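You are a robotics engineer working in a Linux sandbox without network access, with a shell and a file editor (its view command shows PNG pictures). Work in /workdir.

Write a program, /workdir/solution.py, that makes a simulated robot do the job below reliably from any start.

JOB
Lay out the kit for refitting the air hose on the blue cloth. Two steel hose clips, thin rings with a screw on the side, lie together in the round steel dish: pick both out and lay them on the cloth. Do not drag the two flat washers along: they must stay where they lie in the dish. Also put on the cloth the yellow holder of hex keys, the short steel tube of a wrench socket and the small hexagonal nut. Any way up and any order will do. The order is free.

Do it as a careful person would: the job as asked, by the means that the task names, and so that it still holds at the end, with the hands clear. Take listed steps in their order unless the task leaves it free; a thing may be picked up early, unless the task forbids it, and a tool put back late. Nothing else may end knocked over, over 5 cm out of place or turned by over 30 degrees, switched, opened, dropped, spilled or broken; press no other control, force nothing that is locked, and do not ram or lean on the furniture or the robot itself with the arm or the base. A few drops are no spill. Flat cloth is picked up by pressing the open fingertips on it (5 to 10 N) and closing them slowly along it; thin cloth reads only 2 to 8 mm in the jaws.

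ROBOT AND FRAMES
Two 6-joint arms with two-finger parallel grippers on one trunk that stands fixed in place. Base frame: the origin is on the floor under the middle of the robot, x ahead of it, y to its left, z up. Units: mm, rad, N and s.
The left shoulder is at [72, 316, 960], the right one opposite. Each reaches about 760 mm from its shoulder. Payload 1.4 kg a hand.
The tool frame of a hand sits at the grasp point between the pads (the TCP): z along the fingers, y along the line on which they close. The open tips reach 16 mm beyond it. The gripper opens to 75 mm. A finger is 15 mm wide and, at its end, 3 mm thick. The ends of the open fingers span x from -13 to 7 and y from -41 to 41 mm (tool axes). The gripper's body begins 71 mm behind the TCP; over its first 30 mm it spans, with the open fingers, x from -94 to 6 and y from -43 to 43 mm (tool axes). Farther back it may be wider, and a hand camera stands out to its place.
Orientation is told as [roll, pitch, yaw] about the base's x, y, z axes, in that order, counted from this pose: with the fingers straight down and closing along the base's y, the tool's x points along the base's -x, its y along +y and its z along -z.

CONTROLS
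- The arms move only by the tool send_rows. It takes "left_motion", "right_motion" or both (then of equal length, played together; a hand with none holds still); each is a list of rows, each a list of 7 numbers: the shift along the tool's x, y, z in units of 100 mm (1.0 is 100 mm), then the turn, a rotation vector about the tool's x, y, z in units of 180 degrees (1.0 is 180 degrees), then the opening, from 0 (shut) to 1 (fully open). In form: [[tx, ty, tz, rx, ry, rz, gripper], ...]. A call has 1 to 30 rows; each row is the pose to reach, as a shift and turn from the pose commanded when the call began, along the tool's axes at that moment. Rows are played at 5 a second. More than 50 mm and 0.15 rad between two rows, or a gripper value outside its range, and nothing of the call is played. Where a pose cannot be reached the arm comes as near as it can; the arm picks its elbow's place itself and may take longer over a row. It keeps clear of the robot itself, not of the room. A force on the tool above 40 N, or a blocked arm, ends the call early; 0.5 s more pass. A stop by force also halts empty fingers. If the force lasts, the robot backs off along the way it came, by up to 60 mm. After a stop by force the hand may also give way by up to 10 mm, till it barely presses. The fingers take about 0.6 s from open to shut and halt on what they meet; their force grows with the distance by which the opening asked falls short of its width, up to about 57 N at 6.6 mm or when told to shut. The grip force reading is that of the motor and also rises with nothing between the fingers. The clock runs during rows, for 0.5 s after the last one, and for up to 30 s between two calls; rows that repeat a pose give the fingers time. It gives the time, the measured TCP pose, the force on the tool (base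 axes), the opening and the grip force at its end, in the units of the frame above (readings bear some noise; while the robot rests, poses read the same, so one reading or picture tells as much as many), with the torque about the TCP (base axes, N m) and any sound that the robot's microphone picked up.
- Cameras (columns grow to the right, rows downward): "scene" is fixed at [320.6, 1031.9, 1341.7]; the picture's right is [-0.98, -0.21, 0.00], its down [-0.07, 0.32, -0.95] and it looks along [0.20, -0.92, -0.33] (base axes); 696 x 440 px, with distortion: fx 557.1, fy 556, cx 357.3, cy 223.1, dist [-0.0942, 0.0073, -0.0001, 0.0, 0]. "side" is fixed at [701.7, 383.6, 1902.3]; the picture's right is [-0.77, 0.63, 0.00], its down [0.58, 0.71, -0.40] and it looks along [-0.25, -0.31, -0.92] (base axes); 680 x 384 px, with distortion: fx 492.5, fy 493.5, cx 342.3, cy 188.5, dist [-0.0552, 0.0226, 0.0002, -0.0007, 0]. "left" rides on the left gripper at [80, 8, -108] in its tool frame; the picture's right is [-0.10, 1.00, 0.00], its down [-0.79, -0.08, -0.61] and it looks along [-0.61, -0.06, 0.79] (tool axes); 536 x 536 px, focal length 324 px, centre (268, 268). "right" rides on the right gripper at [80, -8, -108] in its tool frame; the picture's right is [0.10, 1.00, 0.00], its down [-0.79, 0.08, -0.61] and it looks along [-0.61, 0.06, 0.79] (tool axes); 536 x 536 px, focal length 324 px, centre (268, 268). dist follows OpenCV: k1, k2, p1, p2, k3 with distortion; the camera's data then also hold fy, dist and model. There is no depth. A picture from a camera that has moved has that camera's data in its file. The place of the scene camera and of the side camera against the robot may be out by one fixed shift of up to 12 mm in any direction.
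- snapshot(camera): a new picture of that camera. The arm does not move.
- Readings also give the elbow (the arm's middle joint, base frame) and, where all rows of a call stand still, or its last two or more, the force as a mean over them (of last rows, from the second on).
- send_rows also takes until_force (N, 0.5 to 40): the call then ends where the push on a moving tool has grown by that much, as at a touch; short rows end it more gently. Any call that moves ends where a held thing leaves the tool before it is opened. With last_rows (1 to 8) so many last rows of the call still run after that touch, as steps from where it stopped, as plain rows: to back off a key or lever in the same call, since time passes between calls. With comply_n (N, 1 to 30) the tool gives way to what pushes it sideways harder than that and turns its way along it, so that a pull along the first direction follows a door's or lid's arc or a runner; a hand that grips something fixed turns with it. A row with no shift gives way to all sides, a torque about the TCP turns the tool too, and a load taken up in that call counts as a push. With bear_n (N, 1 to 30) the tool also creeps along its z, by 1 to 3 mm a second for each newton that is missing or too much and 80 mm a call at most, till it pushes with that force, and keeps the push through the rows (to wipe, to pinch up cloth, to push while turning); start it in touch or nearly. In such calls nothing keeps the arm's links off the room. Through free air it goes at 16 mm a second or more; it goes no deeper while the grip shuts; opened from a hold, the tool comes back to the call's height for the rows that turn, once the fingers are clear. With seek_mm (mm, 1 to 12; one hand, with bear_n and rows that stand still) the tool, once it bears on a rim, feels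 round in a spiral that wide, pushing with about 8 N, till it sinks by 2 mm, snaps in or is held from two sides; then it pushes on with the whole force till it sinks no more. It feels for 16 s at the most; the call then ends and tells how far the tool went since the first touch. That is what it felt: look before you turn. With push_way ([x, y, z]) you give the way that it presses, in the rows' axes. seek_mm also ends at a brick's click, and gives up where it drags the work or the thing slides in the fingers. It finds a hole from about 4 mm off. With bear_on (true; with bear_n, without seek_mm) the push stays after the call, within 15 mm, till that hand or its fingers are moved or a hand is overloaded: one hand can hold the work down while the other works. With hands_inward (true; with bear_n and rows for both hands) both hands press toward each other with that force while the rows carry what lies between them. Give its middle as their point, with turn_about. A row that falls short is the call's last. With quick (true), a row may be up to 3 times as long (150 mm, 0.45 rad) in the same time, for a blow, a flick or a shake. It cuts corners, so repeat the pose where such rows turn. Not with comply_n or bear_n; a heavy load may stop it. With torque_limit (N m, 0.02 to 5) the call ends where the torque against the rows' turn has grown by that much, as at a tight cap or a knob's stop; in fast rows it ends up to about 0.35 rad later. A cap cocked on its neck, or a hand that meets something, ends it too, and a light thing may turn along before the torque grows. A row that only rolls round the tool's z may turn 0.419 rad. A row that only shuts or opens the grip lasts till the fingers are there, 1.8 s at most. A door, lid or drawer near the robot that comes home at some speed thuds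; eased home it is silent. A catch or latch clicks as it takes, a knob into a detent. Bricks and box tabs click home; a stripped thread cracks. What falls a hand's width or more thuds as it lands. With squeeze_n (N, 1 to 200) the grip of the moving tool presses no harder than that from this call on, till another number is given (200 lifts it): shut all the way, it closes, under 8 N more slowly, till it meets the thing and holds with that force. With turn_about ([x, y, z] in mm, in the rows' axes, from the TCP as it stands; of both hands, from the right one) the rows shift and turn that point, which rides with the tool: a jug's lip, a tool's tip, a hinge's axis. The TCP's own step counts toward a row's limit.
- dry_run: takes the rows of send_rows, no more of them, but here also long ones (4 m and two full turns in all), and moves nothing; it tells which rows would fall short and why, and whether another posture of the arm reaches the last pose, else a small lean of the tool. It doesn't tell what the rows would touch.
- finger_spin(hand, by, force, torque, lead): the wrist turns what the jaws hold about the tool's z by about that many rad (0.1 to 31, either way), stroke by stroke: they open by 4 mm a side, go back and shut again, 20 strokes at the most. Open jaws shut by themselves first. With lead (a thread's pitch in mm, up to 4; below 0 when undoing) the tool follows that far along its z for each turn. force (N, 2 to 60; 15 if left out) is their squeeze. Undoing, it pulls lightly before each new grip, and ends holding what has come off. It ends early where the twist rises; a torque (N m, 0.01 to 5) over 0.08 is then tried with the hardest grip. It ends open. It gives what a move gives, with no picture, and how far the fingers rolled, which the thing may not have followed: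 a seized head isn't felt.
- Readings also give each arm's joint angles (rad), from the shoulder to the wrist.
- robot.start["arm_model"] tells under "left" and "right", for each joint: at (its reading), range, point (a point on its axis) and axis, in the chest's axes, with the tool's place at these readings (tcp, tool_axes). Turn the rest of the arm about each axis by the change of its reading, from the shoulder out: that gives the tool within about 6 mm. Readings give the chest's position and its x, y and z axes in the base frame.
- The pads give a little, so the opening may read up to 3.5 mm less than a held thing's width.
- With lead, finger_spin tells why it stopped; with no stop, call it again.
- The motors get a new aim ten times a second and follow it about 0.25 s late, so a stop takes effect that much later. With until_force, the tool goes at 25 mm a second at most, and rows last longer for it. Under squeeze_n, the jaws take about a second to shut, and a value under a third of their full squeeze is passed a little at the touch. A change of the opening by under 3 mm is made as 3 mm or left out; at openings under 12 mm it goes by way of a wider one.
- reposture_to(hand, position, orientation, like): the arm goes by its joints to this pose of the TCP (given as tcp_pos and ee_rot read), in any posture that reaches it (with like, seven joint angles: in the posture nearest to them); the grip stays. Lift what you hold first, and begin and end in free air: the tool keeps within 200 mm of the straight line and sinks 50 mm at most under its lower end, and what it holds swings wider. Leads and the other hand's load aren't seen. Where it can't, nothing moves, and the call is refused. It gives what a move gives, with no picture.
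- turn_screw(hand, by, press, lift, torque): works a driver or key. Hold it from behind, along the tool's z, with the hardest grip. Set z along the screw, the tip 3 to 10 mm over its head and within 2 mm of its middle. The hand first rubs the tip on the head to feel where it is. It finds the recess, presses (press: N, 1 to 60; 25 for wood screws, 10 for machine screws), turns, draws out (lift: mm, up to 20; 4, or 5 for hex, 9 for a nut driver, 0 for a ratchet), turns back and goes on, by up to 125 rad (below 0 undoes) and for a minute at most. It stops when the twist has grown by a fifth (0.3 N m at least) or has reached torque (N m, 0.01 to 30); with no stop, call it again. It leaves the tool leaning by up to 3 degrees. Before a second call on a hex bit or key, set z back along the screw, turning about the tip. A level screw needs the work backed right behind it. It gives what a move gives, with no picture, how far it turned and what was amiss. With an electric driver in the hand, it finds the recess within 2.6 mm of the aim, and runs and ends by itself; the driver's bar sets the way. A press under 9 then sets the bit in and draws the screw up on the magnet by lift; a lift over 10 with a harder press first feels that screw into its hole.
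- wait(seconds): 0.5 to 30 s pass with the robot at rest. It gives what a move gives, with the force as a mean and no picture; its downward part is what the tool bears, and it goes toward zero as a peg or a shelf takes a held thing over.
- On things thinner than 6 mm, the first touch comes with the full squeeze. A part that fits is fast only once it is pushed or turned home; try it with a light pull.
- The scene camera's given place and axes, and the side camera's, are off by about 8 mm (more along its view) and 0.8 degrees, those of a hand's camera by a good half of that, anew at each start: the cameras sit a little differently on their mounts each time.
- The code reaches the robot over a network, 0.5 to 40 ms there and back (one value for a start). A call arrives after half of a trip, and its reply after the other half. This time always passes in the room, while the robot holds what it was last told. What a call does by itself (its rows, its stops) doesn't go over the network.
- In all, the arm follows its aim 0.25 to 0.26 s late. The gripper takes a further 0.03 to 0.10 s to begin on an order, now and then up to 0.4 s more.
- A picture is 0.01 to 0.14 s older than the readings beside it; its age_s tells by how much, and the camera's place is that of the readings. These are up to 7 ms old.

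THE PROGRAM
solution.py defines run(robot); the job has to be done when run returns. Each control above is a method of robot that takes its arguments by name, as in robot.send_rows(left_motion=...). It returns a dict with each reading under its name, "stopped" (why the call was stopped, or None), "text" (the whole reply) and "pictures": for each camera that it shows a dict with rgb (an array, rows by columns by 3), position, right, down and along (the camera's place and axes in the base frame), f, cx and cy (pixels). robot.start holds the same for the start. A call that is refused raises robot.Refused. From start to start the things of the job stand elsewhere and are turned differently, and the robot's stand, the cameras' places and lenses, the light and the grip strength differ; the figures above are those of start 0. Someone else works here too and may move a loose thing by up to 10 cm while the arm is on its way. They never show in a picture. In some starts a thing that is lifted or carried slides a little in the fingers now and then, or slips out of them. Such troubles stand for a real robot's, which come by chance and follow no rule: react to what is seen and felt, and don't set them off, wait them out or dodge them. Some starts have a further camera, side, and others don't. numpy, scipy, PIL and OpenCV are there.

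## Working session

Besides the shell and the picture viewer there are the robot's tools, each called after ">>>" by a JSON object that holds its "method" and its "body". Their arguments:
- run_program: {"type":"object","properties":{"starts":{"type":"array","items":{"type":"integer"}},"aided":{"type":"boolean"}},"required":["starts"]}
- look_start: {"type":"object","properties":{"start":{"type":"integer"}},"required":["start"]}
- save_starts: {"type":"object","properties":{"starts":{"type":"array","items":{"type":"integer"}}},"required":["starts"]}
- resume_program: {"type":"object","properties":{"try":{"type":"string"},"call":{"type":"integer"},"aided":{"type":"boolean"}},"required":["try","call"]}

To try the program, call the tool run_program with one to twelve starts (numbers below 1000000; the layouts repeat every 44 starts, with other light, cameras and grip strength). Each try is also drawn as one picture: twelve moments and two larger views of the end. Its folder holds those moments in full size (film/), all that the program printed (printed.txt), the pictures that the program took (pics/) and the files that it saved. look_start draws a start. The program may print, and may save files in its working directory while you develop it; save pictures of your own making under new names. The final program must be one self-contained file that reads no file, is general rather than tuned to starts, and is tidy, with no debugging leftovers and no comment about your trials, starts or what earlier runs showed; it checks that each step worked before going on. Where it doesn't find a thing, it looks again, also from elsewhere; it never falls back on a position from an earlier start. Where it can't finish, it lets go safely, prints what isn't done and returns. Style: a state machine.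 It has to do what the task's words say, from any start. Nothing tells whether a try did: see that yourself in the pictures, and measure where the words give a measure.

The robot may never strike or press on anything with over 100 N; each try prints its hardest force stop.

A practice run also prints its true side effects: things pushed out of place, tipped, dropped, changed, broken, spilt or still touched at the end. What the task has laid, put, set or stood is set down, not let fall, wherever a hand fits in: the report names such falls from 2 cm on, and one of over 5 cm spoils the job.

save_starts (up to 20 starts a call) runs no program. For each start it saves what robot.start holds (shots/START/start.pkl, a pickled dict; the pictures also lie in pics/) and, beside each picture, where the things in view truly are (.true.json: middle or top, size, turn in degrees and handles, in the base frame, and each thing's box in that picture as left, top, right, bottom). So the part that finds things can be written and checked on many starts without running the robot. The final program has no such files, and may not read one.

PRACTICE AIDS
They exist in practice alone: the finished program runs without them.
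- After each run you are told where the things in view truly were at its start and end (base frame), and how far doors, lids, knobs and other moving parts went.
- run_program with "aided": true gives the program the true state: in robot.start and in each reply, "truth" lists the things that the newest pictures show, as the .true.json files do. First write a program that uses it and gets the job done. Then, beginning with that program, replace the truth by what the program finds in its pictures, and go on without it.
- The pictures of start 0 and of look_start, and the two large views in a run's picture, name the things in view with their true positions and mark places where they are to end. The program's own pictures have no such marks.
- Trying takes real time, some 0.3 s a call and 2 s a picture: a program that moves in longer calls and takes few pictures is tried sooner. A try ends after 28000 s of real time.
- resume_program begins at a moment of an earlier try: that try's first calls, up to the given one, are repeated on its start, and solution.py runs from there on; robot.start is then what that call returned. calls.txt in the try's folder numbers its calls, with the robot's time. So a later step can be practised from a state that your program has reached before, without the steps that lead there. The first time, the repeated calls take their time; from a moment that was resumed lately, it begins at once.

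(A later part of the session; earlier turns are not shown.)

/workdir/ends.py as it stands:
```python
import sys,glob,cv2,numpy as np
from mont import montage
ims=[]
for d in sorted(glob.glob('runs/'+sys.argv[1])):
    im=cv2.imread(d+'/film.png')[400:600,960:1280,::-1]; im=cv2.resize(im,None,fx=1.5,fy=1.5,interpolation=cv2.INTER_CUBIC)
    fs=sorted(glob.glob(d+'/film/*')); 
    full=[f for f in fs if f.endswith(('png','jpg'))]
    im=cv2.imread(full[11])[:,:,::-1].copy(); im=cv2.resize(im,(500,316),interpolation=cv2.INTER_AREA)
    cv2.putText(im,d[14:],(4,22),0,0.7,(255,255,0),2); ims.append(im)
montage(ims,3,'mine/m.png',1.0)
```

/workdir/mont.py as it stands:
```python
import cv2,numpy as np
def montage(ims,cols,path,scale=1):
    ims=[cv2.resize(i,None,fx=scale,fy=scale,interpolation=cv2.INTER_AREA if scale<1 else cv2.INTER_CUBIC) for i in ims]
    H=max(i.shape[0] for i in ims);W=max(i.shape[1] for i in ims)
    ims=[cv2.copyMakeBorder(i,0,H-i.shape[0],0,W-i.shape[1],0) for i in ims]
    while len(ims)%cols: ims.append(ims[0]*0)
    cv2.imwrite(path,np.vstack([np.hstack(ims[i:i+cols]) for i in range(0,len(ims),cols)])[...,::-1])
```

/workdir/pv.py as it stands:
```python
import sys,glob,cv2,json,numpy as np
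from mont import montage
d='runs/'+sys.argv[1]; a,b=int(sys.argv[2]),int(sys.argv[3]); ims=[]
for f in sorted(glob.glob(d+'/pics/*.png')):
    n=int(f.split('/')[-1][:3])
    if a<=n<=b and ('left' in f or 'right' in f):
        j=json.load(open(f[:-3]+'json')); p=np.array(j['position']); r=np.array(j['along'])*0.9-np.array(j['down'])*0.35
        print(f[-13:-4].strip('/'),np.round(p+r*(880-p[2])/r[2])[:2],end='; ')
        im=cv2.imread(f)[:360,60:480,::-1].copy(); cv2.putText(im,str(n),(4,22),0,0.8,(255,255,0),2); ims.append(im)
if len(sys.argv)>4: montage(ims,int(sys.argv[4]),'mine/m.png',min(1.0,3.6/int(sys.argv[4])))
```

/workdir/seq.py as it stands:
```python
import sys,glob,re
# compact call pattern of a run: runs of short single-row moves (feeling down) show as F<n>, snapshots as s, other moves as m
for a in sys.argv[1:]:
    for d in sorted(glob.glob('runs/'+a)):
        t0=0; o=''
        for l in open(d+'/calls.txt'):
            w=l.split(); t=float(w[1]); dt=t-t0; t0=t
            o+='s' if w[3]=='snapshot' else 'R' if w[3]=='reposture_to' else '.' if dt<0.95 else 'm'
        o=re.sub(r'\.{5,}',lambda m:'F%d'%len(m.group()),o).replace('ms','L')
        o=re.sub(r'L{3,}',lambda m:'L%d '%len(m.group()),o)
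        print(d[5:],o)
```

>>> {"method": "run_program", "body": {"starts": [211472,163768,130787,108498,89992,65229]}}

```text
start 211472: the program ran to its end; ended at 343 s after 296 calls; force stops 0; side effects: none; picture: runs/037_start211472/film.png
truly, at the start (base frame, mm): hose clip middle [550.0, -120.0, 900.0], turned -90.0 degrees; shop cloth middle [600.0, -300.0, 881.0], its own corners [[491.0, -212.0, 881.0], [513.0, -409.0, 881.0], [710.0, -389.0, 883.0], [689.0, -190.0, 881.0]], 100% lying open; hose clip middle [550.0, -78.0, 900.0], turned -90.0 degrees; nut middle [401.0, 20.0, 884.0], turned -79.0 degrees; socket middle [400.0, -270.0, 894.0], turned -50.0 degrees; hex key set middle [405.0, -465.0, 894.0], turned 55.0 degrees; washer middle [590.0, -100.0, 895.0], turned -90.0 degrees; washer middle [510.0, -110.0, 895.0], turned -90.0 degrees; steel parts dish middle [550.0, -100.0, 901.0], turned -90.0 degrees; data key middle [681.0, 200.0, 907.0], slid to -0.0 (shut 0.0, open 2.0); read key middle [711.0, 217.0, 907.0], slid to -0.0 (shut 0.0, open 2.0); erase key middle [711.0, 183.0, 907.0], slid to -0.0 (shut 0.0, open 2.0); fault code reader middle [723.0, 200.0, 891.0], turned -90.0 degrees
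truly, at the end (base frame, mm): hose clip middle [555.0, -363.0, 887.0], turned -96.0 degrees; shop cloth middle [602.0, -300.0, 881.0], its own corners [[493.0, -212.0, 881.0], [517.0, -410.0, 881.0], [712.0, -387.0, 883.0], [690.0, -190.0, 881.0]], 100% lying open; hose clip middle [587.0, -230.0, 887.0], turned -83.0 degrees; nut middle [610.0, -367.0, 885.0], turned -53.0 degrees; socket middle [528.0, -239.0, 895.0], turned -69.0 degrees; hex key set middle [579.0, -301.0, 895.0], turned 0.0 degrees; washer middle [590.0, -100.0, 895.0], turned -90.0 degrees; washer middle [510.0, -110.0, 895.0], turned -90.0 degrees
truly, parts that move: data key slides from 0 (shut) to 2 (open) mm: -0 at the start, -0 to -0 on the way, -0 at the end; read key slides from 0 (shut) to 2 (open) mm: -0 at the start, -0 to -0 on the way, -0 at the end; erase key slides from 0 (shut) to 2 (open) mm: -0 at the start, -0 to -0 on the way, -0 at the end

start 163768: the program ran to its end; ended at 361 s after 301 calls; force stops 0; side effects: none; picture: runs/037_start163768/film.png
truly, at the start (base frame, mm): hose clip middle [550.0, 280.0, 900.0], turned -90.0 degrees; shop cloth middle [600.0, 100.0, 881.0], its own corners [[491.0, 188.0, 881.0], [513.0, -9.0, 881.0], [710.0, 11.0, 883.0], [689.0, 210.0, 881.0]], 100% lying open; hose clip middle [550.0, 322.0, 900.0], turned -90.0 degrees; nut middle [379.0, 223.0, 884.0], turned -162.0 degrees; socket middle [403.0, 153.0, 894.0], turned 52.0 degrees; hex key set middle [618.0, -79.0, 894.0], turned 176.0 degrees; washer middle [590.0, 300.0, 895.0], turned -90.0 degrees; washer middle [510.0, 290.0, 895.0], turned -90.0 degrees; cross-head screwdriver middle [642.0, -268.0, 893.0], turned -82.0 degrees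; lid middle [530.0, -220.0, 537.0], turned -80.0 degrees; steel parts dish middle [550.0, 300.0, 901.0], turned -90.0 degrees; torch middle [720.0, -280.0, 902.0], turned -78.0 degrees; data key middle [681.0, 600.0, 907.0], slid to -0.0 (shut 0.0, open 2.0)
truly, at the end (base frame, mm): hose clip middle [557.0, 141.0, 887.0], turned -94.0 degrees; shop cloth middle [604.0, 101.0, 881.0], its own corners [[496.0, 189.0, 881.0], [516.0, -8.0, 881.0], [713.0, 14.0, 883.0], [694.0, 209.0, 881.0]], 100% lying open; hose clip middle [625.0, 163.0, 887.0], turned -109.0 degrees; nut middle [522.0, 171.0, 885.0], turned -163.0 degrees; socket middle [538.0, 82.0, 895.0], turned 52.0 degrees; hex key set middle [579.0, 55.0, 895.0], turned -147.0 degrees; washer middle [590.0, 300.0, 895.0], turned -90.0 degrees; washer middle [510.0, 290.0, 895.0], turned -90.0 degrees; steel parts dish middle [550.0, 300.0, 901.0], turned -90.0 degrees; cross-head screwdriver middle [642.0, -268.0, 893.0], turned -82.0 degrees; data key middle [681.0, 600.0, 907.0], slid to -0.0 (shut 0.0, open 2.0)
truly, parts that move: data key slides from 0 (shut) to 2 (open) mm: -0 at the start, -0 to -0 on the way, -0 at the end; erase key slides from 0 (shut) to 2 (open) mm: -0 at the start, -0 to -0 on the way, -0 at the end; read key slides from 0 (shut) to 2 (open) mm: -0 at the start, -0 to -0 on the way, -0 at the end

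start 130787: the program ran to its end; ended at 390 s after 332 calls; force stops 0; side effects: none; picture: runs/037_start130787/film.png
truly, at the start (base frame, mm): hose clip middle [550.0, 180.0, 900.0], turned -90.0 degrees; shop cloth middle [600.0, 0.0, 881.0], its own corners [[491.0, 88.0, 881.0], [513.0, -109.0, 881.0], [710.0, -89.0, 883.0], [689.0, 110.0, 881.0]], 100% lying open; hose clip middle [550.0, 222.0, 900.0], turned -90.0 degrees; nut middle [349.0, 163.0, 884.0], turned 36.0 degrees; socket middle [421.0, 85.0, 894.0], turned -12.0 degrees; hex key set middle [508.0, -316.0, 894.0], turned -143.0 degrees; washer middle [590.0, 200.0, 895.0], turned -90.0 degrees; washer middle [510.0, 190.0, 895.0], turned -90.0 degrees; steel parts dish middle [550.0, 200.0, 901.0], turned -90.0 degrees; cross-head screwdriver middle [642.0, -368.0, 893.0], turned -82.0 degrees; lid middle [530.0, -320.0, 537.0], turned -80.0 degrees
truly, at the end (base frame, mm): hose clip middle [552.0, 39.0, 887.0], turned -117.0 degrees; shop cloth middle [602.0, 1.0, 881.0], its own corners [[493.0, 87.0, 881.0], [515.0, -109.0, 881.0], [712.0, -87.0, 883.0], [690.0, 111.0, 881.0]], 100% lying open; hose clip middle [618.0, 52.0, 887.0], turned -115.0 degrees; nut middle [519.0, 68.0, 885.0], turned 19.0 degrees; socket middle [526.0, -21.0, 895.0], turned -15.0 degrees; hex key set middle [583.0, -41.0, 895.0], turned -154.0 degrees; washer middle [590.0, 201.0, 895.0], turned -90.0 degrees; washer middle [510.0, 190.0, 895.0], turned -90.0 degrees; steel parts dish middle [550.0, 200.0, 901.0], turned -90.0 degrees; cross-head screwdriver middle [642.0, -368.0, 893.0], turned -82.0 degrees
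truly, parts that move: erase key slides from 0 (shut) to 2 (open) mm: -0 at the start, -0 to -0 on the way, -0 at the end; data key slides from 0 (shut) to 2 (open) mm: -0 at the start, -0 to -0 on the way, -0 at the end; read key slides from 0 (shut) to 2 (open) mm: -0 at the start, -0 to -0 on the way, -0 at the end

start 108498: the program ran to its end; ended at 366 s after 296 calls; force stops 0; side effects: none; picture: runs/037_start108498/film.png
truly, at the start (base frame, mm): hose clip middle [550.0, -70.0, 900.0], turned -90.0 degrees; shop cloth middle [600.0, -250.0, 881.0], its own corners [[491.0, -162.0, 881.0], [513.0, -359.0, 881.0], [710.0, -339.0, 883.0], [689.0, -140.0, 881.0]], 100% lying open; hose clip middle [550.0, -28.0, 900.0], turned -90.0 degrees; nut middle [358.0, 69.0, 884.0], turned -45.0 degrees; socket middle [364.0, -261.0, 894.0], turned -81.0 degrees; hex key set middle [599.0, -422.0, 894.0], turned 163.0 degrees; washer middle [590.0, -50.0, 895.0], turned -90.0 degrees; washer middle [510.0, -60.0, 895.0], turned -90.0 degrees; steel parts dish middle [550.0, -50.0, 901.0], turned -90.0 degrees; data key middle [681.0, 250.0, 907.0], slid to -0.0 (shut 0.0, open 2.0); erase key middle [711.0, 233.0, 907.0], slid to -0.0 (shut 0.0, open 2.0); read key middle [711.0, 267.0, 907.0], slid to -0.0 (shut 0.0, open 2.0); fault code reader middle [723.0, 250.0, 891.0], turned -90.0 degrees
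truly, at the end (base frame, mm): hose clip middle [555.0, -205.0, 887.0], turned -75.0 degrees; shop cloth middle [601.0, -250.0, 881.0], its own corners [[493.0, -162.0, 881.0], [513.0, -359.0, 881.0], [710.0, -339.0, 883.0], [691.0, -141.0, 881.0]], 100% lying open; hose clip middle [623.0, -217.0, 887.0], turned -97.0 degrees; nut middle [536.0, -335.0, 885.0], turned -19.0 degrees; socket middle [536.0, -261.0, 895.0], turned -146.0 degrees; hex key set middle [592.0, -300.0, 895.0], turned 179.0 degrees; washer middle [590.0, -50.0, 895.0], turned -90.0 degrees; washer middle [510.0, -60.0, 895.0], turned -90.0 degrees; cross-head screwdriver middle [642.0, -618.0, 893.0], turned -82.0 degrees
truly, parts that move: data key slides from 0 (shut) to 2 (open) mm: -0 at the start, -0 to -0 on the way, -0 at the end; erase key slides from 0 (shut) to 2 (open) mm: -0 at the start, -0 to -0 on the way, -0 at the end; read key slides from 0 (shut) to 2 (open) mm: -0 at the start, -0 to -0 on the way, -0 at the end

start 89992: the program ran to its end; ended at 326 s after 270 calls; force stops 0; side effects: none; picture: runs/037_start89992/film.png
truly, at the start (base frame, mm): hose clip middle [550.0, 280.0, 900.0], turned -90.0 degrees; shop cloth middle [600.0, 100.0, 881.0], its own corners [[491.0, 188.0, 881.0], [513.0, -9.0, 881.0], [710.0, 11.0, 883.0], [689.0, 210.0, 881.0]], 100% lying open; hose clip middle [550.0, 322.0, 900.0], turned -90.0 degrees; nut middle [413.0, 186.0, 884.0], turned 89.0 degrees; socket middle [449.0, 54.0, 894.0], turned -86.0 degrees; hex key set middle [663.0, -70.0, 894.0], turned -103.0 degrees; washer middle [590.0, 300.0, 895.0], turned -90.0 degrees; washer middle [510.0, 290.0, 895.0], turned -90.0 degrees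; cross-head screwdriver middle [642.0, -268.0, 893.0], turned -82.0 degrees; steel parts dish middle [550.0, 300.0, 901.0], turned -90.0 degrees; lid middle [530.0, -220.0, 537.0], turned -80.0 degrees; data key middle [681.0, 600.0, 907.0], slid to -0.0 (shut 0.0, open 2.0); torch middle [720.0, -280.0, 902.0], turned -78.0 degrees; erase key middle [711.0, 583.0, 907.0], slid to -0.0 (shut 0.0, open 2.0); read key middle [711.0, 617.0, 907.0], slid to -0.0 (shut 0.0, open 2.0)
truly, at the end (base frame, mm): hose clip middle [556.0, 138.0, 887.0], turned -94.0 degrees; shop cloth middle [602.0, 99.0, 881.0], its own corners [[497.0, 189.0, 881.0], [512.0, -9.0, 881.0], [710.0, 12.0, 883.0], [693.0, 206.0, 881.0]], 100% lying open; hose clip middle [623.0, 160.0, 887.0], turned -110.0 degrees; nut middle [521.0, 171.0, 885.0], turned 88.0 degrees; socket middle [526.0, 81.0, 895.0], turned -101.0 degrees; hex key set middle [576.0, 60.0, 895.0], turned -143.0 degrees; washer middle [590.0, 300.0, 895.0], turned -90.0 degrees; washer middle [510.0, 290.0, 895.0], turned -90.0 degrees; steel parts dish middle [550.0, 300.0, 901.0], turned -90.0 degrees; cross-head screwdriver middle [642.0, -268.0, 893.0], turned -82.0 degrees; data key middle [681.0, 600.0, 907.0], slid to -0.0 (shut 0.0, open 2.0)
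truly, parts that move: data key slides from 0 (shut) to 2 (open) mm: -0 at the start, -0 to -0 on the way, -0 at the end; erase key slides from 0 (shut) to 2 (open) mm: -0 at the start, -0 to -0 on the way, -0 at the end; read key slides from 0 (shut) to 2 (open) mm: -0 at the start, -0 to -0 on the way, -0 at the end

start 65229: the program ran to its end; ended at 464 s after 401 calls; force stops 0; side effects: none; picture: runs/037_start65229/film.png
truly, at the start (base frame, mm): hose clip middle [550.0, -70.0, 900.0], turned -90.0 degrees; shop cloth middle [600.0, -250.0, 881.0], its own corners [[491.0, -162.0, 881.0], [513.0, -359.0, 881.0], [710.0, -339.0, 883.0], [689.0, -140.0, 881.0]], 100% lying open; hose clip middle [550.0, -28.0, 900.0], turned -90.0 degrees; nut middle [429.0, 85.0, 884.0], turned -22.0 degrees; socket middle [460.0, -324.0, 894.0], turned 19.0 degrees; hex key set middle [602.0, -387.0, 894.0], turned 4.0 degrees; washer middle [590.0, -50.0, 895.0], turned -90.0 degrees; washer middle [510.0, -60.0, 895.0], turned -90.0 degrees; steel parts dish middle [550.0, -50.0, 901.0], turned -90.0 degrees; data key middle [681.0, 250.0, 907.0], slid to -0.0 (shut 0.0, open 2.0); erase key middle [711.0, 233.0, 907.0], slid to -0.0 (shut 0.0, open 2.0); read key middle [711.0, 267.0, 907.0], slid to -0.0 (shut 0.0, open 2.0); fault code reader middle [723.0, 250.0, 891.0], turned -90.0 degrees
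truly, at the end (base frame, mm): hose clip middle [552.0, -208.0, 887.0], turned -75.0 degrees; shop cloth middle [602.0, -251.0, 881.0], its own corners [[494.0, -162.0, 881.0], [515.0, -360.0, 881.0], [712.0, -338.0, 883.0], [691.0, -141.0, 881.0]], 100% lying open; hose clip middle [612.0, -230.0, 887.0], turned -99.0 degrees; nut middle [598.0, -170.0, 885.0], turned -46.0 degrees; socket middle [527.0, -272.0, 895.0], turned -17.0 degrees; hex key set middle [592.0, -303.0, 895.0], turned 0.0 degrees; washer middle [590.0, -50.0, 895.0], turned -90.0 degrees; washer middle [510.0, -60.0, 895.0], turned -90.0 degrees
truly, parts that move: data key slides from 0 (shut) to 2 (open) mm: -0 at the start, -0 to -0 on the way, -0 at the end; erase key slides from 0 (shut) to 2 (open) mm: -0 at the start, -0 to -0 on the way, -0 at the end; read key slides from 0 (shut) to 2 (open) mm: -0 at the start, -0 to -0 on the way, -0 at the end
```

```bash
cd /workdir && wc -c runs/037_*/printed.txt; python3 seq.py '037_*'; python3 ends.py '037_*'
```

```text
0 runs/037_start108498/printed.txt
0 runs/037_start130787/printed.txt
0 runs/037_start163768/printed.txt
0 runs/037_start211472/printed.txt
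0 runs/037_start65229/printed.txt
0 runs/037_start89992/printed.txt
0 total
037_start108498 mmmmL6 mL8 mLLmL5 mLmL3 F12mmmmF17mmmL5 F13mmmmF13mmmL5 F13mmmmF12mmmL5 F14mmmmF14mmmL5 mmmL3 mL3 F14mmmmmF16mmmL3 m
037_start130787 mmmmL6 mL8 mL3 mLmL4 mL3 F15mmmmmF14mmmLLmL3 F17mmmmF17mmmL5 F15mmmmmmmL7 F16mmmmF16mmmL5 F15mmmm..mF11mmmL5 F14mmmmF15mmmL3 m
037_start163768 mmmmL6 mL8 mL3 mLmL4 mL3 F16mmmm....mF7mmmmL5 F17mmmmF13mmmL5 F16mmmmF12mmmL5 mmL6 F14mmmmF15mmmL5 F16mmmmF14mmmL3 m
037_start211472 mmmmL6 mL13 mLmL3 F14mmmmmF14mmmL5 F12mmmmmF16mmmL5 F14mmmmF13mmmL5 F13mmmmF15mmmL5 mmL6 F16mmmmmF17mmmL3 m
037_start65229 mmmmL6 mL8 mLLmL5 mLmL3 F14mmmmF15mmmL5 F15mmmmF15mmmL5 F14mmmmF14mmmL5 F14mLF15mmmmF18mmmL5 F17mLmmmL6 F15mmmmF17mmmmLmLmL4 F16mmmmmF17mmmL3 m
037_start89992 mmmmL6 mL8 mL3 mLmL4 mL3 F11mmmmF7mmmmL5 F17mmmmF13mmmL5 F16mmmmF13mmmL5 F15mmmmF7mmmL5 F15mmmmF14mmmL3 m
```

>>> {"method": "run_program", "body": {"starts": [88437,29955,207478,108667,189756,178877]}}

```text
start 88437: the program ran to its end; ended at 382 s after 315 calls; force stops 0; side effects: none; picture: runs/038_start88437/film.png
truly, at the start (base frame, mm): hose clip middle [550.0, -20.0, 900.0], turned -90.0 degrees; shop cloth middle [600.0, -200.0, 881.0], its own corners [[491.0, -112.0, 881.0], [513.0, -309.0, 881.0], [710.0, -289.0, 883.0], [689.0, -90.0, 881.0]], 100% lying open; hose clip middle [550.0, 22.0, 900.0], turned -90.0 degrees; nut middle [411.0, 46.0, 884.0], turned -52.0 degrees; socket middle [410.0, -4.0, 894.0], turned -84.0 degrees; hex key set middle [623.0, -350.0, 894.0], turned -171.0 degrees; washer middle [590.0, 0.0, 895.0], turned -90.0 degrees; washer middle [510.0, -10.0, 895.0], turned -90.0 degrees; steel parts dish middle [550.0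, 0.0, 901.0], turned -90.0 degrees; data key middle [681.0, 300.0, 907.0], slid to -0.0 (shut 0.0, open 2.0); erase key middle [711.0, 283.0, 907.0], slid to -0.0 (shut 0.0, open 2.0); read key middle [711.0, 317.0, 907.0], slid to -0.0 (shut 0.0, open 2.0); fault code reader middle [723.0, 300.0, 891.0], turned -90.0 degrees
truly, at the end (base frame, mm): hose clip middle [551.0, -156.0, 887.0], turned -68.0 degrees; shop cloth middle [602.0, -200.0, 881.0], its own corners [[492.0, -114.0, 881.0], [516.0, -311.0, 881.0], [712.0, -288.0, 883.0], [690.0, -90.0, 881.0]], 100% lying open; hose clip middle [622.0, -167.0, 887.0], turned -114.0 degrees; nut middle [539.0, -279.0, 885.0], turned -117.0 degrees; socket middle [537.0, -220.0, 895.0], turned -71.0 degrees; hex key set middle [615.0, -250.0, 895.0], turned -175.0 degrees; washer middle [590.0, 0.0, 895.0], turned -90.0 degrees; washer middle [510.0, -10.0, 895.0], turned -90.0 degrees; cross-head screwdriver middle [642.0, -568.0, 893.0], turned -82.0 degrees
truly, parts that move: data key slides from 0 (shut) to 2 (open) mm: -0 at the start, -0 to -0 on the way, -0 at the end; erase key slides from 0 (shut) to 2 (open) mm: -0 at the start, -0 to -0 on the way, -0 at the end; read key slides from 0 (shut) to 2 (open) mm: -0 at the start, -0 to -0 on the way, -0 at the end

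start 29955: the program ran to its end; ended at 414 s after 333 calls; force stops 0; side effects: none; picture: runs/038_start29955/film.png
truly, at the start (base frame, mm): hose clip middle [550.0, -20.0, 900.0], turned -90.0 degrees; shop cloth middle [600.0, -200.0, 881.0], its own corners [[491.0, -112.0, 881.0], [513.0, -309.0, 881.0], [710.0, -289.0, 883.0], [689.0, -90.0, 881.0]], 100% lying open; hose clip middle [550.0, 22.0, 900.0], turned -90.0 degrees; nut middle [477.0, 122.0, 884.0], turned 76.0 degrees; socket middle [423.0, -145.0, 894.0], turned 108.0 degrees; hex key set middle [580.0, -356.0, 894.0], turned 147.0 degrees; washer middle [590.0, 0.0, 895.0], turned -90.0 degrees; washer middle [510.0, -10.0, 895.0], turned -90.0 degrees; steel parts dish middle [550.0, 0.0, 901.0], turned -90.0 degrees; data key middle [681.0, 300.0, 907.0], slid to -0.0 (shut 0.0, open 2.0); erase key middle [711.0, 283.0, 907.0], slid to -0.0 (shut 0.0, open 2.0); fault code reader middle [723.0, 300.0, 891.0], turned -90.0 degrees
truly, at the end (base frame, mm): hose clip middle [562.0, -157.0, 887.0], turned -57.0 degrees; shop cloth middle [603.0, -200.0, 881.0], its own corners [[495.0, -112.0, 881.0], [514.0, -308.0, 881.0], [711.0, -289.0, 883.0], [693.0, -91.0, 881.0]], 100% lying open; hose clip middle [631.0, -165.0, 887.0], turned -97.0 degrees; nut middle [527.0, -194.0, 885.0], turned 88.0 degrees; socket middle [521.0, -131.0, 895.0], turned 61.0 degrees; hex key set middle [584.0, -251.0, 895.0], turned -175.0 degrees; washer middle [590.0, 0.0, 895.0], turned -90.0 degrees; washer middle [510.0, -10.0, 895.0], turned -90.0 degrees; cross-head screwdriver middle [642.0, -568.0, 893.0], turned -82.0 degrees
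truly, parts that move: data key slides from 0 (shut) to 2 (open) mm: -0 at the start, -0 to -0 on the way, -0 at the end; erase key slides from 0 (shut) to 2 (open) mm: -0 at the start, -0 to -0 on the way, -0 at the end; read key slides from 0 (shut) to 2 (open) mm: -0 at the start, -0 to -0 on the way, -0 at the end

start 207478: the program ran to its end; ended at 343 s after 290 calls; force stops 0; side effects: none; picture: runs/038_start207478/film.png
truly, at the start (base frame, mm): hose clip middle [550.0, -20.0, 900.0], turned -90.0 degrees; shop cloth middle [600.0, -200.0, 881.0], its own corners [[491.0, -112.0, 881.0], [513.0, -309.0, 881.0], [710.0, -289.0, 883.0], [689.0, -90.0, 881.0]], 100% lying open; hose clip middle [550.0, 22.0, 900.0], turned -90.0 degrees; nut middle [345.0, -70.0, 884.0], turned 45.0 degrees; socket middle [472.0, -155.0, 894.0], turned 50.0 degrees; hex key set middle [418.0, -407.0, 894.0], turned -36.0 degrees; washer middle [590.0, 0.0, 895.0], turned -90.0 degrees; washer middle [510.0, -10.0, 895.0], turned -90.0 degrees; steel parts dish middle [550.0, 0.0, 901.0], turned -90.0 degrees; data key middle [681.0, 300.0, 907.0], slid to -0.0 (shut 0.0, open 2.0); erase key middle [711.0, 283.0, 907.0], slid to -0.0 (shut 0.0, open 2.0); read key middle [711.0, 317.0, 907.0], slid to -0.0 (shut 0.0, open 2.0); fault code reader middle [723.0, 300.0, 891.0], turned -90.0 degrees
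truly, at the end (base frame, mm): hose clip middle [552.0, -155.0, 887.0], turned -57.0 degrees; shop cloth middle [601.0, -200.0, 881.0], its own corners [[493.0, -111.0, 881.0], [512.0, -309.0, 881.0], [710.0, -289.0, 883.0], [691.0, -91.0, 881.0]], 100% lying open; hose clip middle [623.0, -148.0, 887.0], turned -88.0 degrees; nut middle [518.0, -131.0, 885.0], turned -39.0 degrees; socket middle [533.0, -206.0, 895.0], turned -19.0 degrees; hex key set middle [587.0, -252.0, 895.0], turned 4.0 degrees; washer middle [590.0, 0.0, 895.0], turned -90.0 degrees; washer middle [510.0, -10.0, 895.0], turned -90.0 degrees; cross-head screwdriver middle [642.0, -568.0, 893.0], turned -82.0 degrees
truly, parts that move: data key slides from 0 (shut) to 2 (open) mm: -0 at the start, -0 to -0 on the way, -0 at the end; erase key slides from 0 (shut) to 2 (open) mm: -0 at the start, -0 to -0 on the way, -0 at the end; read key slides from 0 (shut) to 2 (open) mm: -0 at the start, -0 to -0 on the way, -0 at the end

start 108667: the program ran to its end; ended at 352 s after 290 calls; force stops 0; side effects: none; picture: runs/038_start108667/film.png
truly, at the start (base frame, mm): hose clip middle [550.0, -20.0, 900.0], turned -90.0 degrees; shop cloth middle [600.0, -200.0, 881.0], its own corners [[491.0, -112.0, 881.0], [513.0, -309.0, 881.0], [710.0, -289.0, 883.0], [689.0, -90.0, 881.0]], 100% lying open; hose clip middle [550.0, 22.0, 900.0], turned -90.0 degrees; nut middle [397.0, 42.0, 884.0], turned 124.0 degrees; socket middle [476.0, -225.0, 894.0], turned 35.0 degrees; hex key set middle [502.0, -433.0, 894.0], turned 95.0 degrees; washer middle [590.0, 0.0, 895.0], turned -90.0 degrees; washer middle [510.0, -10.0, 895.0], turned -90.0 degrees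; steel parts dish middle [550.0, 0.0, 901.0], turned -90.0 degrees; data key middle [681.0, 300.0, 907.0], slid to -0.0 (shut 0.0, open 2.0); erase key middle [711.0, 283.0, 907.0], slid to -0.0 (shut 0.0, open 2.0); read key middle [711.0, 317.0, 907.0], slid to -0.0 (shut 0.0, open 2.0); fault code reader middle [723.0, 300.0, 891.0], turned -90.0 degrees
truly, at the end (base frame, mm): hose clip middle [564.0, -157.0, 887.0], turned -57.0 degrees; shop cloth middle [603.0, -200.0, 881.0], its own corners [[495.0, -112.0, 881.0], [515.0, -309.0, 881.0], [712.0, -288.0, 883.0], [692.0, -90.0, 881.0]], 100% lying open; hose clip middle [631.0, -168.0, 887.0], turned -111.0 degrees; nut middle [524.0, -131.0, 885.0], turned 51.0 degrees; socket middle [526.0, -201.0, 895.0], turned 51.0 degrees; hex key set middle [586.0, -254.0, 895.0], turned -175.0 degrees; washer middle [590.0, 0.0, 895.0], turned -90.0 degrees; washer middle [510.0, -10.0, 895.0], turned -90.0 degrees; cross-head screwdriver middle [642.0, -568.0, 893.0], turned -82.0 degrees
truly, parts that move: data key slides from 0 (shut) to 2 (open) mm: -0 at the start, -0 to -0 on the way, -0 at the end; erase key slides from 0 (shut) to 2 (open) mm: -0 at the start, -0 to -0 on the way, -0 at the end; read key slides from 0 (shut) to 2 (open) mm: -0 at the start, -0 to -0 on the way, -0 at the end

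start 189756: the program ran to its end; ended at 336 s after 284 calls; force stops 0; side effects: none; picture: runs/038_start189756/film.png
truly, at the start (base frame, mm): hose clip middle [550.0, -20.0, 900.0], turned -90.0 degrees; shop cloth middle [600.0, -200.0, 881.0], its own corners [[491.0, -112.0, 881.0], [513.0, -309.0, 881.0], [710.0, -289.0, 883.0], [689.0, -90.0, 881.0]], 100% lying open; hose clip middle [550.0, 22.0, 900.0], turned -90.0 degrees; nut middle [368.0, -102.0, 884.0], turned 172.0 degrees; socket middle [347.0, -161.0, 894.0], turned 15.0 degrees; hex key set middle [489.0, -472.0, 894.0], turned -56.0 degrees; washer middle [590.0, 0.0, 895.0], turned -90.0 degrees; washer middle [510.0, -10.0, 895.0], turned -90.0 degrees; steel parts dish middle [550.0, 0.0, 901.0], turned -90.0 degrees; data key middle [681.0, 300.0, 907.0], slid to -0.0 (shut 0.0, open 2.0); erase key middle [711.0, 283.0, 907.0], slid to -0.0 (shut 0.0, open 2.0); read key middle [711.0, 317.0, 907.0], slid to -0.0 (shut 0.0, open 2.0); fault code reader middle [723.0, 300.0, 891.0], turned -90.0 degrees
truly, at the end (base frame, mm): hose clip middle [552.0, -154.0, 887.0], turned -70.0 degrees; shop cloth middle [600.0, -200.0, 881.0], its own corners [[492.0, -111.0, 881.0], [512.0, -309.0, 881.0], [710.0, -289.0, 883.0], [689.0, -90.0, 881.0]], 100% lying open; hose clip middle [623.0, -155.0, 887.0], turned -96.0 degrees; nut middle [520.0, -131.0, 885.0], turned 82.0 degrees; socket middle [535.0, -207.0, 895.0], turned -56.0 degrees; hex key set middle [585.0, -252.0, 895.0], turned 4.0 degrees; washer middle [590.0, 0.0, 895.0], turned -90.0 degrees; washer middle [510.0, -10.0, 895.0], turned -90.0 degrees; cross-head screwdriver middle [642.0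, -568.0, 893.0], turned -82.0 degrees
truly, parts that move: data key slides from 0 (shut) to 2 (open) mm: -0 at the start, -0 to -0 on the way, -0 at the end; erase key slides from 0 (shut) to 2 (open) mm: -0 at the start, -0 to -0 on the way, -0 at the end; read key slides from 0 (shut) to 2 (open) mm: -0 at the start, -0 to -0 on the way, -0 at the end

start 178877: the program ran to its end; ended at 355 s after 291 calls; force stops 0; side effects: none; picture: runs/038_start178877/film.png
truly, at the start (base frame, mm): hose clip middle [550.0, 30.0, 900.0], turned -90.0 degrees; shop cloth middle [600.0, -150.0, 881.0], its own corners [[491.0, -62.0, 881.0], [513.0, -259.0, 881.0], [710.0, -239.0, 883.0], [689.0, -40.0, 881.0]], 100% lying open; hose clip middle [550.0, 72.0, 900.0], turned -90.0 degrees; nut middle [395.0, 60.0, 884.0], turned -80.0 degrees; socket middle [466.0, -228.0, 894.0], turned 39.0 degrees; hex key set middle [642.0, -339.0, 894.0], turned -55.0 degrees; washer middle [590.0, 50.0, 895.0], turned -90.0 degrees; washer middle [510.0, 40.0, 895.0], turned -90.0 degrees; steel parts dish middle [550.0, 50.0, 901.0], turned -90.0 degrees; data key middle [681.0, 350.0, 907.0], slid to -0.0 (shut 0.0, open 2.0); erase key middle [711.0, 333.0, 907.0], slid to -0.0 (shut 0.0, open 2.0); fault code reader middle [723.0, 350.0, 891.0], turned -90.0 degrees; read key middle [711.0, 367.0, 907.0], slid to -0.0 (shut 0.0, open 2.0)
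truly, at the end (base frame, mm): hose clip middle [557.0, -107.0, 887.0], turned -64.0 degrees; shop cloth middle [603.0, -150.0, 881.0], its own corners [[493.0, -63.0, 881.0], [516.0, -260.0, 881.0], [713.0, -237.0, 883.0], [690.0, -39.0, 881.0]], 100% lying open; hose clip middle [628.0, -117.0, 887.0], turned -107.0 degrees; nut middle [520.0, -80.0, 885.0], turned -139.0 degrees; socket middle [534.0, -168.0, 895.0], turned -20.0 degrees; hex key set middle [590.0, -202.0, 895.0], turned 11.0 degrees; washer middle [590.0, 50.0, 895.0], turned -90.0 degrees; washer middle [510.0, 40.0, 895.0], turned -90.0 degrees; cross-head screwdriver middle [642.0, -518.0, 893.0], turned -82.0 degrees
truly, parts that move: data key slides from 0 (shut) to 2 (open) mm: -0 at the start, -0 to -0 on the way, -0 at the end; erase key slides from 0 (shut) to 2 (open) mm: -0 at the start, -0 to -0 on the way, -0 at the end; read key slides from 0 (shut) to 2 (open) mm: -0 at the start, -0 to -0 on the way, -0 at the end
```

```bash
cd /workdir; cmp solution.py final_d.py && echo "solution = final_d"; wc -c runs/038_*/printed.txt; python3 seq.py '038_*'; cat ends.py; cat seq.py; cat cyc.py; ls runs/038_start88437 runs/038_start88437/film; python3 ends.py '037_*'; cp mine/m.png mine/e37.png; python3 ends.py '038_*'; cp mine/m.png mine/e38.png
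```

```text
solution = final_d
0 runs/038_start108667/printed.txt
0 runs/038_start178877/printed.txt
0 runs/038_start189756/printed.txt
0 runs/038_start207478/printed.txt
0 runs/038_start29955/printed.txt
0 runs/038_start88437/printed.txt
0 total
038_start108667 mmmmL6 mL8 mL3 mL4 mLmL3 F14mmmmF14mmmL5 F13mmmmF16mmmL5 F13mmmmF15mmmL5 F14mmmmF15mmmL5 F17mmmmF13mmmLLmL3 m
038_start178877 mmmmL6 mL8 mL3 mLmLLmLmLmL3 F13mmmmF11mmmL5 F12mmmmF16mmmL5 F10mmmmF7mmmL5 F15mmmmF14mmmL5 F17mLF16mmmmF13mmmLLmLm
038_start189756 mmmmL6 mL8 mL3 mL8 F15mmmmmF13mmmL5 F13mmmmF16mmmL6 F13mmmmF13mmmL5 F14mmmmF14mmmL5 F16mmmmF14mmmLLmLm
038_start207478 mmmmL6 mL8 mL3 mL8 F14mmmmF12mmmL5 F13mmmmF9mmmL5 mF12mmmmF12mmmL5 F14mmmmF14mmmL5 F18mLF15mmmmF13mmmLLmLm
038_start29955 mmmmL6 mL8 mL3 mL4 mLmL3 F12mmmmF13mmmL5 F12mmmmF14mmmL5 F13mmmmF14mmmL5 F14mmmmF14mmmLLmL3 F5mF11mmmmF18mmmmLmLmL3 F13mmmmmF15mmmLLmLm
038_start88437 mmmmL6 mL8 mL3 mL4 mLmL3 F13mmmmF15mmmL5 F12mmmmF17mmmL5 F13mmmmF15mmmL6 F9mmL4 F14mmmmmF14mmmL5 F17mmmmmF16mmmLLmL3 m
import sys,glob,cv2,numpy as np
from mont import montage
ims=[]
for d in sorted(glob.glob('runs/'+sys.argv[1])):
    im=cv2.imread(d+'/film.png')[400:600,960:1280,::-1]; im=cv2.resize(im,None,fx=1.5,fy=1.5,interpolation=cv2.INTER_CUBIC)
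    fs=sorted(glob.glob(d+'/film/*')); 
    full=[f for f in fs if f.endswith(('png','jpg'))]
    im=cv2.imread(full[11])[:,:,::-1].copy(); im=cv2.resize(im,(500,316),interpolation=cv2.INTER_AREA)
    cv2.putText(im,d[14:],(4,22),0,0.7,(255,255,0),2); ims.append(im)
montage(ims,3,'mine/m.png',1.0)
import sys,glob,re
# compact call pattern of a run: runs of short single-row moves (feeling down) show as F<n>, snapshots as s, other moves as m
for a in sys.argv[1:]:
    for d in sorted(glob.glob('runs/'+a)):
        t0=0; o=''
        for l in open(d+'/calls.txt'):
            w=l.split(); t=float(w[1]); dt=t-t0; t0=t
            o+='s' if w[3]=='snapshot' else 'R' if w[3]=='reposture_to' else '.' if dt<0.95 else 'm'
        o=re.sub(r'\.{5,}',lambda m:'F%d'%len(m.group()),o).replace('ms','L')
        o=re.sub(r'L{3,}',lambda m:'L%d '%len(m.group()),o)
        print(d[5:],o)
import sys,glob,re,json,numpy as np
# per pick cycle: call numbers, where the last picture before it pointed, and durations of the calls after the descent
for a in sys.argv[1:]:
  for d in sorted(glob.glob('runs/'+a)):
    C=[l.split() for l in open(d+'/calls.txt')]; t=[0]+[float(c[1]) for c in C]
    k=''.join('s' if c[3]=='snapshot' else '.' if t[i+1]-t[i]<0.95 else 'm' for i,c in enumerate(C))
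    print(d[5:])
    for m in re.finditer(r's(\.{5,})([m.]*?)(?=ms)',k):
        f=[x for x in sorted(glob.glob(d+'/pics/*.json')) if '/000_' not in x][k[:m.start()].count('s')]; n=f.split('/')[-1][:3]; j=json.load(open(f)); p=np.array(j['position']); r=np.array(j['along'])*0.9-np.array(j['down'])*0.42
        tail=re.sub(r'\.{3,}',lambda x:'F%d'%len(x.group()),m.group(2))
        print('  ',n,f.split('_')[-1][0],np.round(p+r*(890-p[2])/r[2])[:2],tail,[round(t[i+1]-t[i],1) for i in range(m.start(2),m.end(2)) if k[i]=='m'])
runs/038_start88437:
calls.txt
film
film.png
pics
printed.txt
solution.py

runs/038_start88437/film:
00_0s.png
01_24s.png
02_41s.png
03_68s.png
04_97s.png
05_122s.png
06_146s.png
07_182s.png
08_215s.png
09_268s.png
10_320s.png
11_382s.png
```

View /workdir/mine/e37.png

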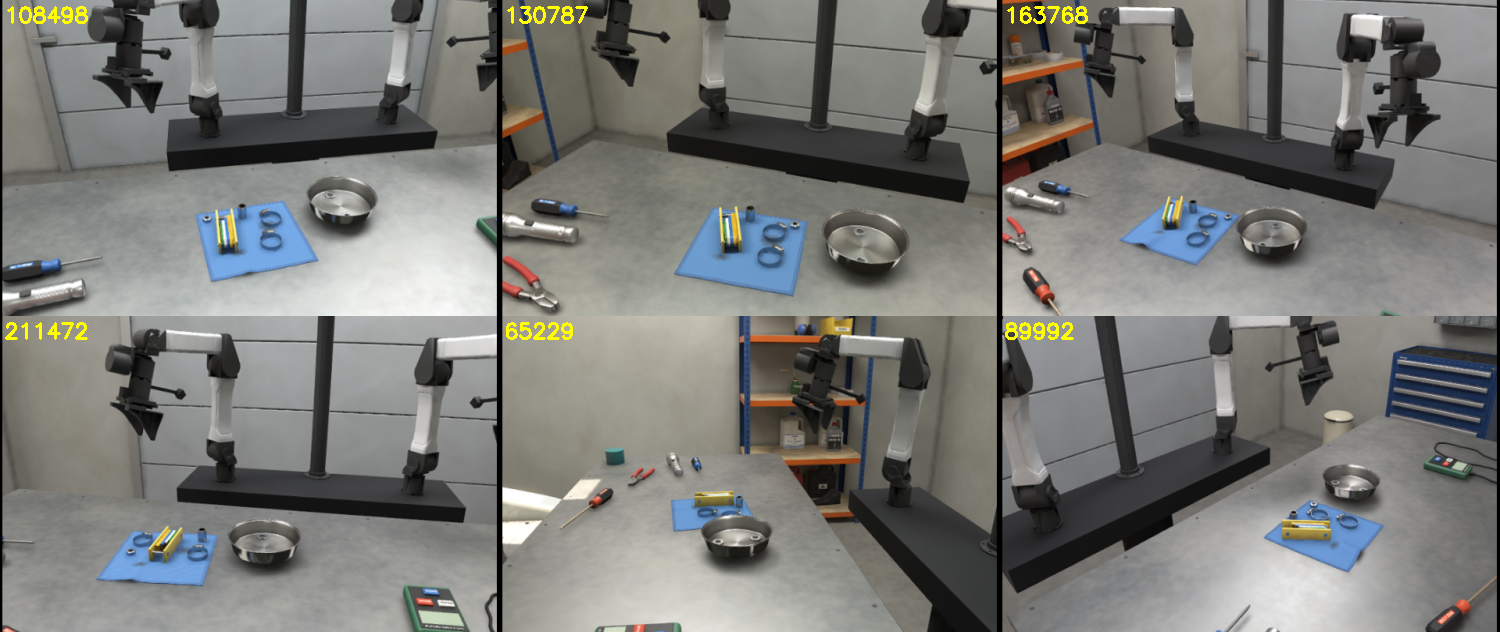

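View /workdir/mine/e38.png

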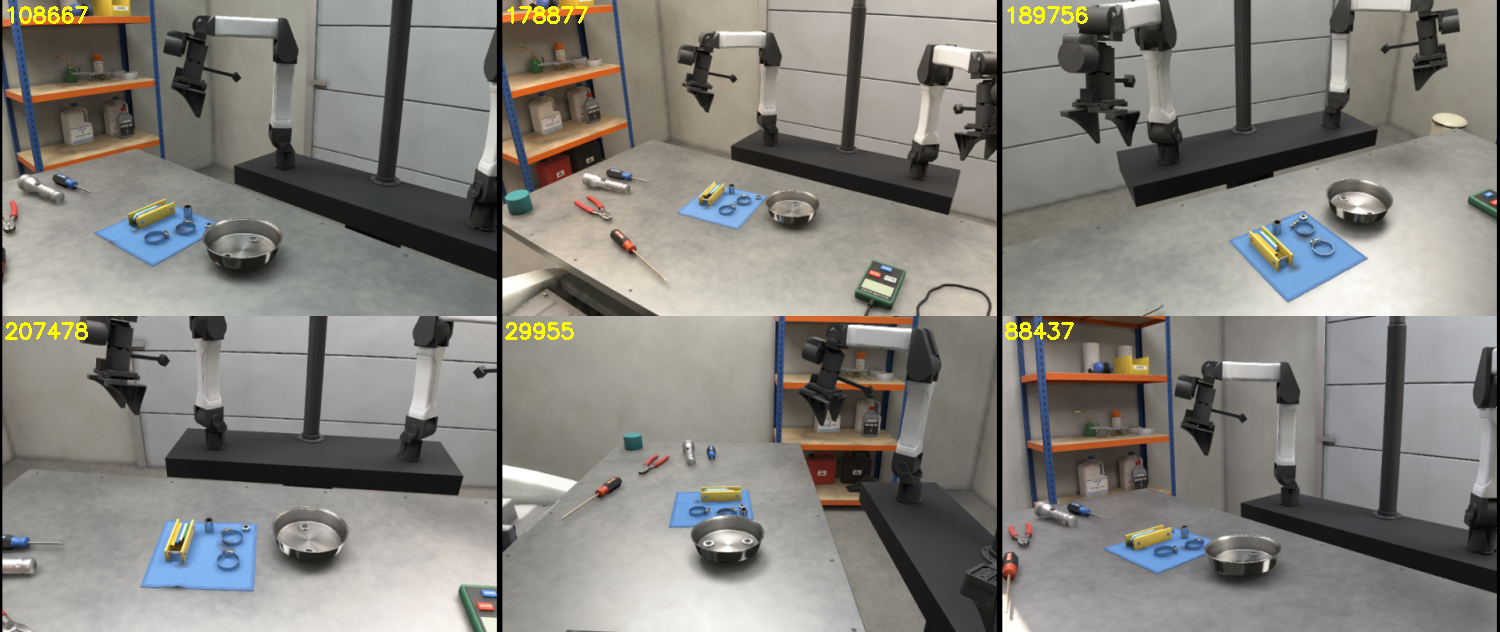

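```bash
cd /workdir && python3 cyc.py 037_start130787 037_start65229 037_start163768 038_start29955 038_start88437 038_start178877
```

```text
037_start130787
   074 r [ 491. -333.] mmmmmF14mmm [3.1, 1.5, 2.2, 6.7, 1.5, 1.9, 2.2, 1.1]
   129 l [542. 159.] mmmmF17mmm [2.3, 1.5, 2.0, 4.7, 1.6, 2.1, 1.3]
   186 l [551. 203.] mmmmmmm [2.1, 1.5, 1.8, 3.1, 1.5, 2.1, 1.2]
   225 l [573. 188.] mmmmF16mmm [2.1, 1.5, 1.8, 4.7, 1.6, 2.1, 1.3]
   278 l [405.  88.] mmmm..mF11mmm [3.2, 1.5, 2.1, 4.4, 1.0, 1.5, 2.2, 1.1]
   327 l [327. 167.] mmmmF15mmm [3.3, 1.6, 1.9, 4.4, 1.6, 2.1, 1.3]
037_start65229
   073 r [ 560. -392.] mmmmF15mmm [3.3, 1.5, 2.1, 4.4, 1.5, 2.2, 1.1]
   126 r [528. -99.] mmmmF15mmm [2.1, 1.6, 1.7, 5.0, 1.3, 2.1, 1.2]
   178 r [534. -58.] mmmmF14mmm [2.3, 1.5, 1.7, 5.2, 1.5, 2.1, 1.1]
   227 r [ 423. -328.] m [1.9]
   245 r [ 420. -326.] mmmmF18mmm [3.3, 1.5, 1.9, 4.6, 1.5, 2.2, 1.1]
   298 r [408.  49.] m [2.1]
   336 l [419. 182.] mmmmF17mmmm [3.5, 1.5, 2.0, 4.3, 1.6, 2.1, 1.1, 3.7]
   393 r [373.   3.] mmmmmF17mmm [3.3, 1.5, 2.0, 6.7, 1.7, 1.6, 2.1, 1.1]
037_start163768
   073 r [611. -83.] mmmmF4mF7mmmm [3.4, 1.5, 2.2, 4.5, 1.0, 1.5, 2.2, 1.1, 4.8]
   127 l [542. 266.] mmmmF13mmm [2.4, 1.5, 1.9, 4.8, 2.0, 2.1, 1.2]
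   179 l [547. 306.] mmmmF12mmm [2.3, 1.6, 1.9, 5.0, 1.6, 2.1, 1.2]
   243 l [341.  83.] mmmmF15mmm [3.4, 1.5, 2.0, 4.3, 2.0, 2.1, 1.4]
   292 l [358. 248.] mmmmF14mmm [3.3, 1.5, 2.0, 4.4, 1.5, 2.2, 1.3]
038_start29955
   074 r [ 562. -345.] mmmmF13mmm [3.4, 1.5, 1.9, 4.4, 1.6, 2.1, 1.3]
   122 r [544. -35.] mmmmF14mmm [2.3, 1.5, 1.7, 5.0, 1.5, 2.2, 1.3]
   170 r [548.   8.] mmmmF14mmm [2.3, 1.5, 1.9, 5.1, 1.5, 2.2, 1.1]
   218 r [ 399. -150.] mmmmF14mmm [3.3, 1.6, 1.9, 4.3, 1.5, 2.1, 1.1]
   268 l [453. 154.] mF11mmmmF18mmmm [1.0, 3.3, 1.5, 2.1, 4.4, 1.5, 2.2, 1.3, 3.9]
   327 r [417.  24.] mmmmmF15mmm [3.3, 1.5, 2.0, 6.7, 1.4, 1.5, 2.1, 1.4]
038_start88437
   073 r [ 588. -364.] mmmmF15mmm [3.1, 1.5, 2.0, 4.3, 2.4, 2.1, 1.4]
   125 r [537. -41.] mmmmF17mmm [2.4, 1.5, 1.7, 5.0, 1.6, 2.1, 1.4]
   176 r [554.   4.] mmmmF15mmm [2.1, 1.5, 1.8, 5.0, 2.0, 2.1, 1.4]
   227 r [392. -29.] mm [2.4, 1.3]
   247 r [382.  15.] mmmmmF14mmm [3.3, 1.6, 1.9, 6.8, 1.4, 1.6, 2.1, 1.4]
   296 r [410.  18.] mmmmmF16mmm [3.4, 1.5, 2.1, 6.8, 1.3, 1.5, 2.2, 1.3]
038_start178877
   077 r [ 657. -323.] mmmmF11mmm [3.1, 1.5, 2.0, 4.3, 1.5, 2.1, 1.1]
   124 r [567.  11.] mmmmF16mmm [2.1, 1.5, 2.3, 4.7, 1.5, 2.1, 1.4]
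   173 r [569.  65.] mmmmF7mmm [2.2, 1.5, 1.7, 5.0, 1.8, 2.1, 1.1]
   210 r [ 448. -237.] mmmmF14mmm [3.3, 1.5, 2.1, 4.4, 1.6, 2.1, 1.3]
   260 r [383.  52.] m [2.1]
   281 r [384.  50.] mmmmF13mmm [3.4, 1.5, 2.1, 4.4, 1.5, 2.1, 1.1]
```

```bash
cd /workdir && python3 pv.py 037_start130787 178 226 4; cp mine/m.png mine/i1.png; echo; python3 pv.py 038_start88437 219 248 4; cp mine/m.png mine/i2.png; echo; python3 pv.py 037_start65229 290 337 4; cp mine/m.png mine/i3.png
```

```text
179_left [569.  21.]; 181_left [561. 192.]; 184_left [613. 197.]; 186_left [590. 200.]; 212_left [618. -18.]; 214_left [601. 137.]; 216_left [569. 174.]; 219_left [566. 203.]; 221_left [559. 193.]; 223_left [633. 184.]; 225_left [616. 184.]; 
220_right [407.  -3.]; 223_right [409.  -2.]; 225_right [409.  -8.]; 227_right [402. -14.]; 241_right [419.  11.]; 243_right [405.  -4.]; 245_right [431.   5.]; 247_right [400.   5.]; 
292_right [ 520. -276.]; 294_right [424.  63.]; 296_right [432.  69.]; 298_right [426.  66.]; 319_right [438.  72.]; 325_left [428.  92.]; 327_left [424.  90.]; 329_left [444. 162.]; 331_left [445. 163.]; 333_left [445. 166.]; 336_left [437. 172.]; 
```

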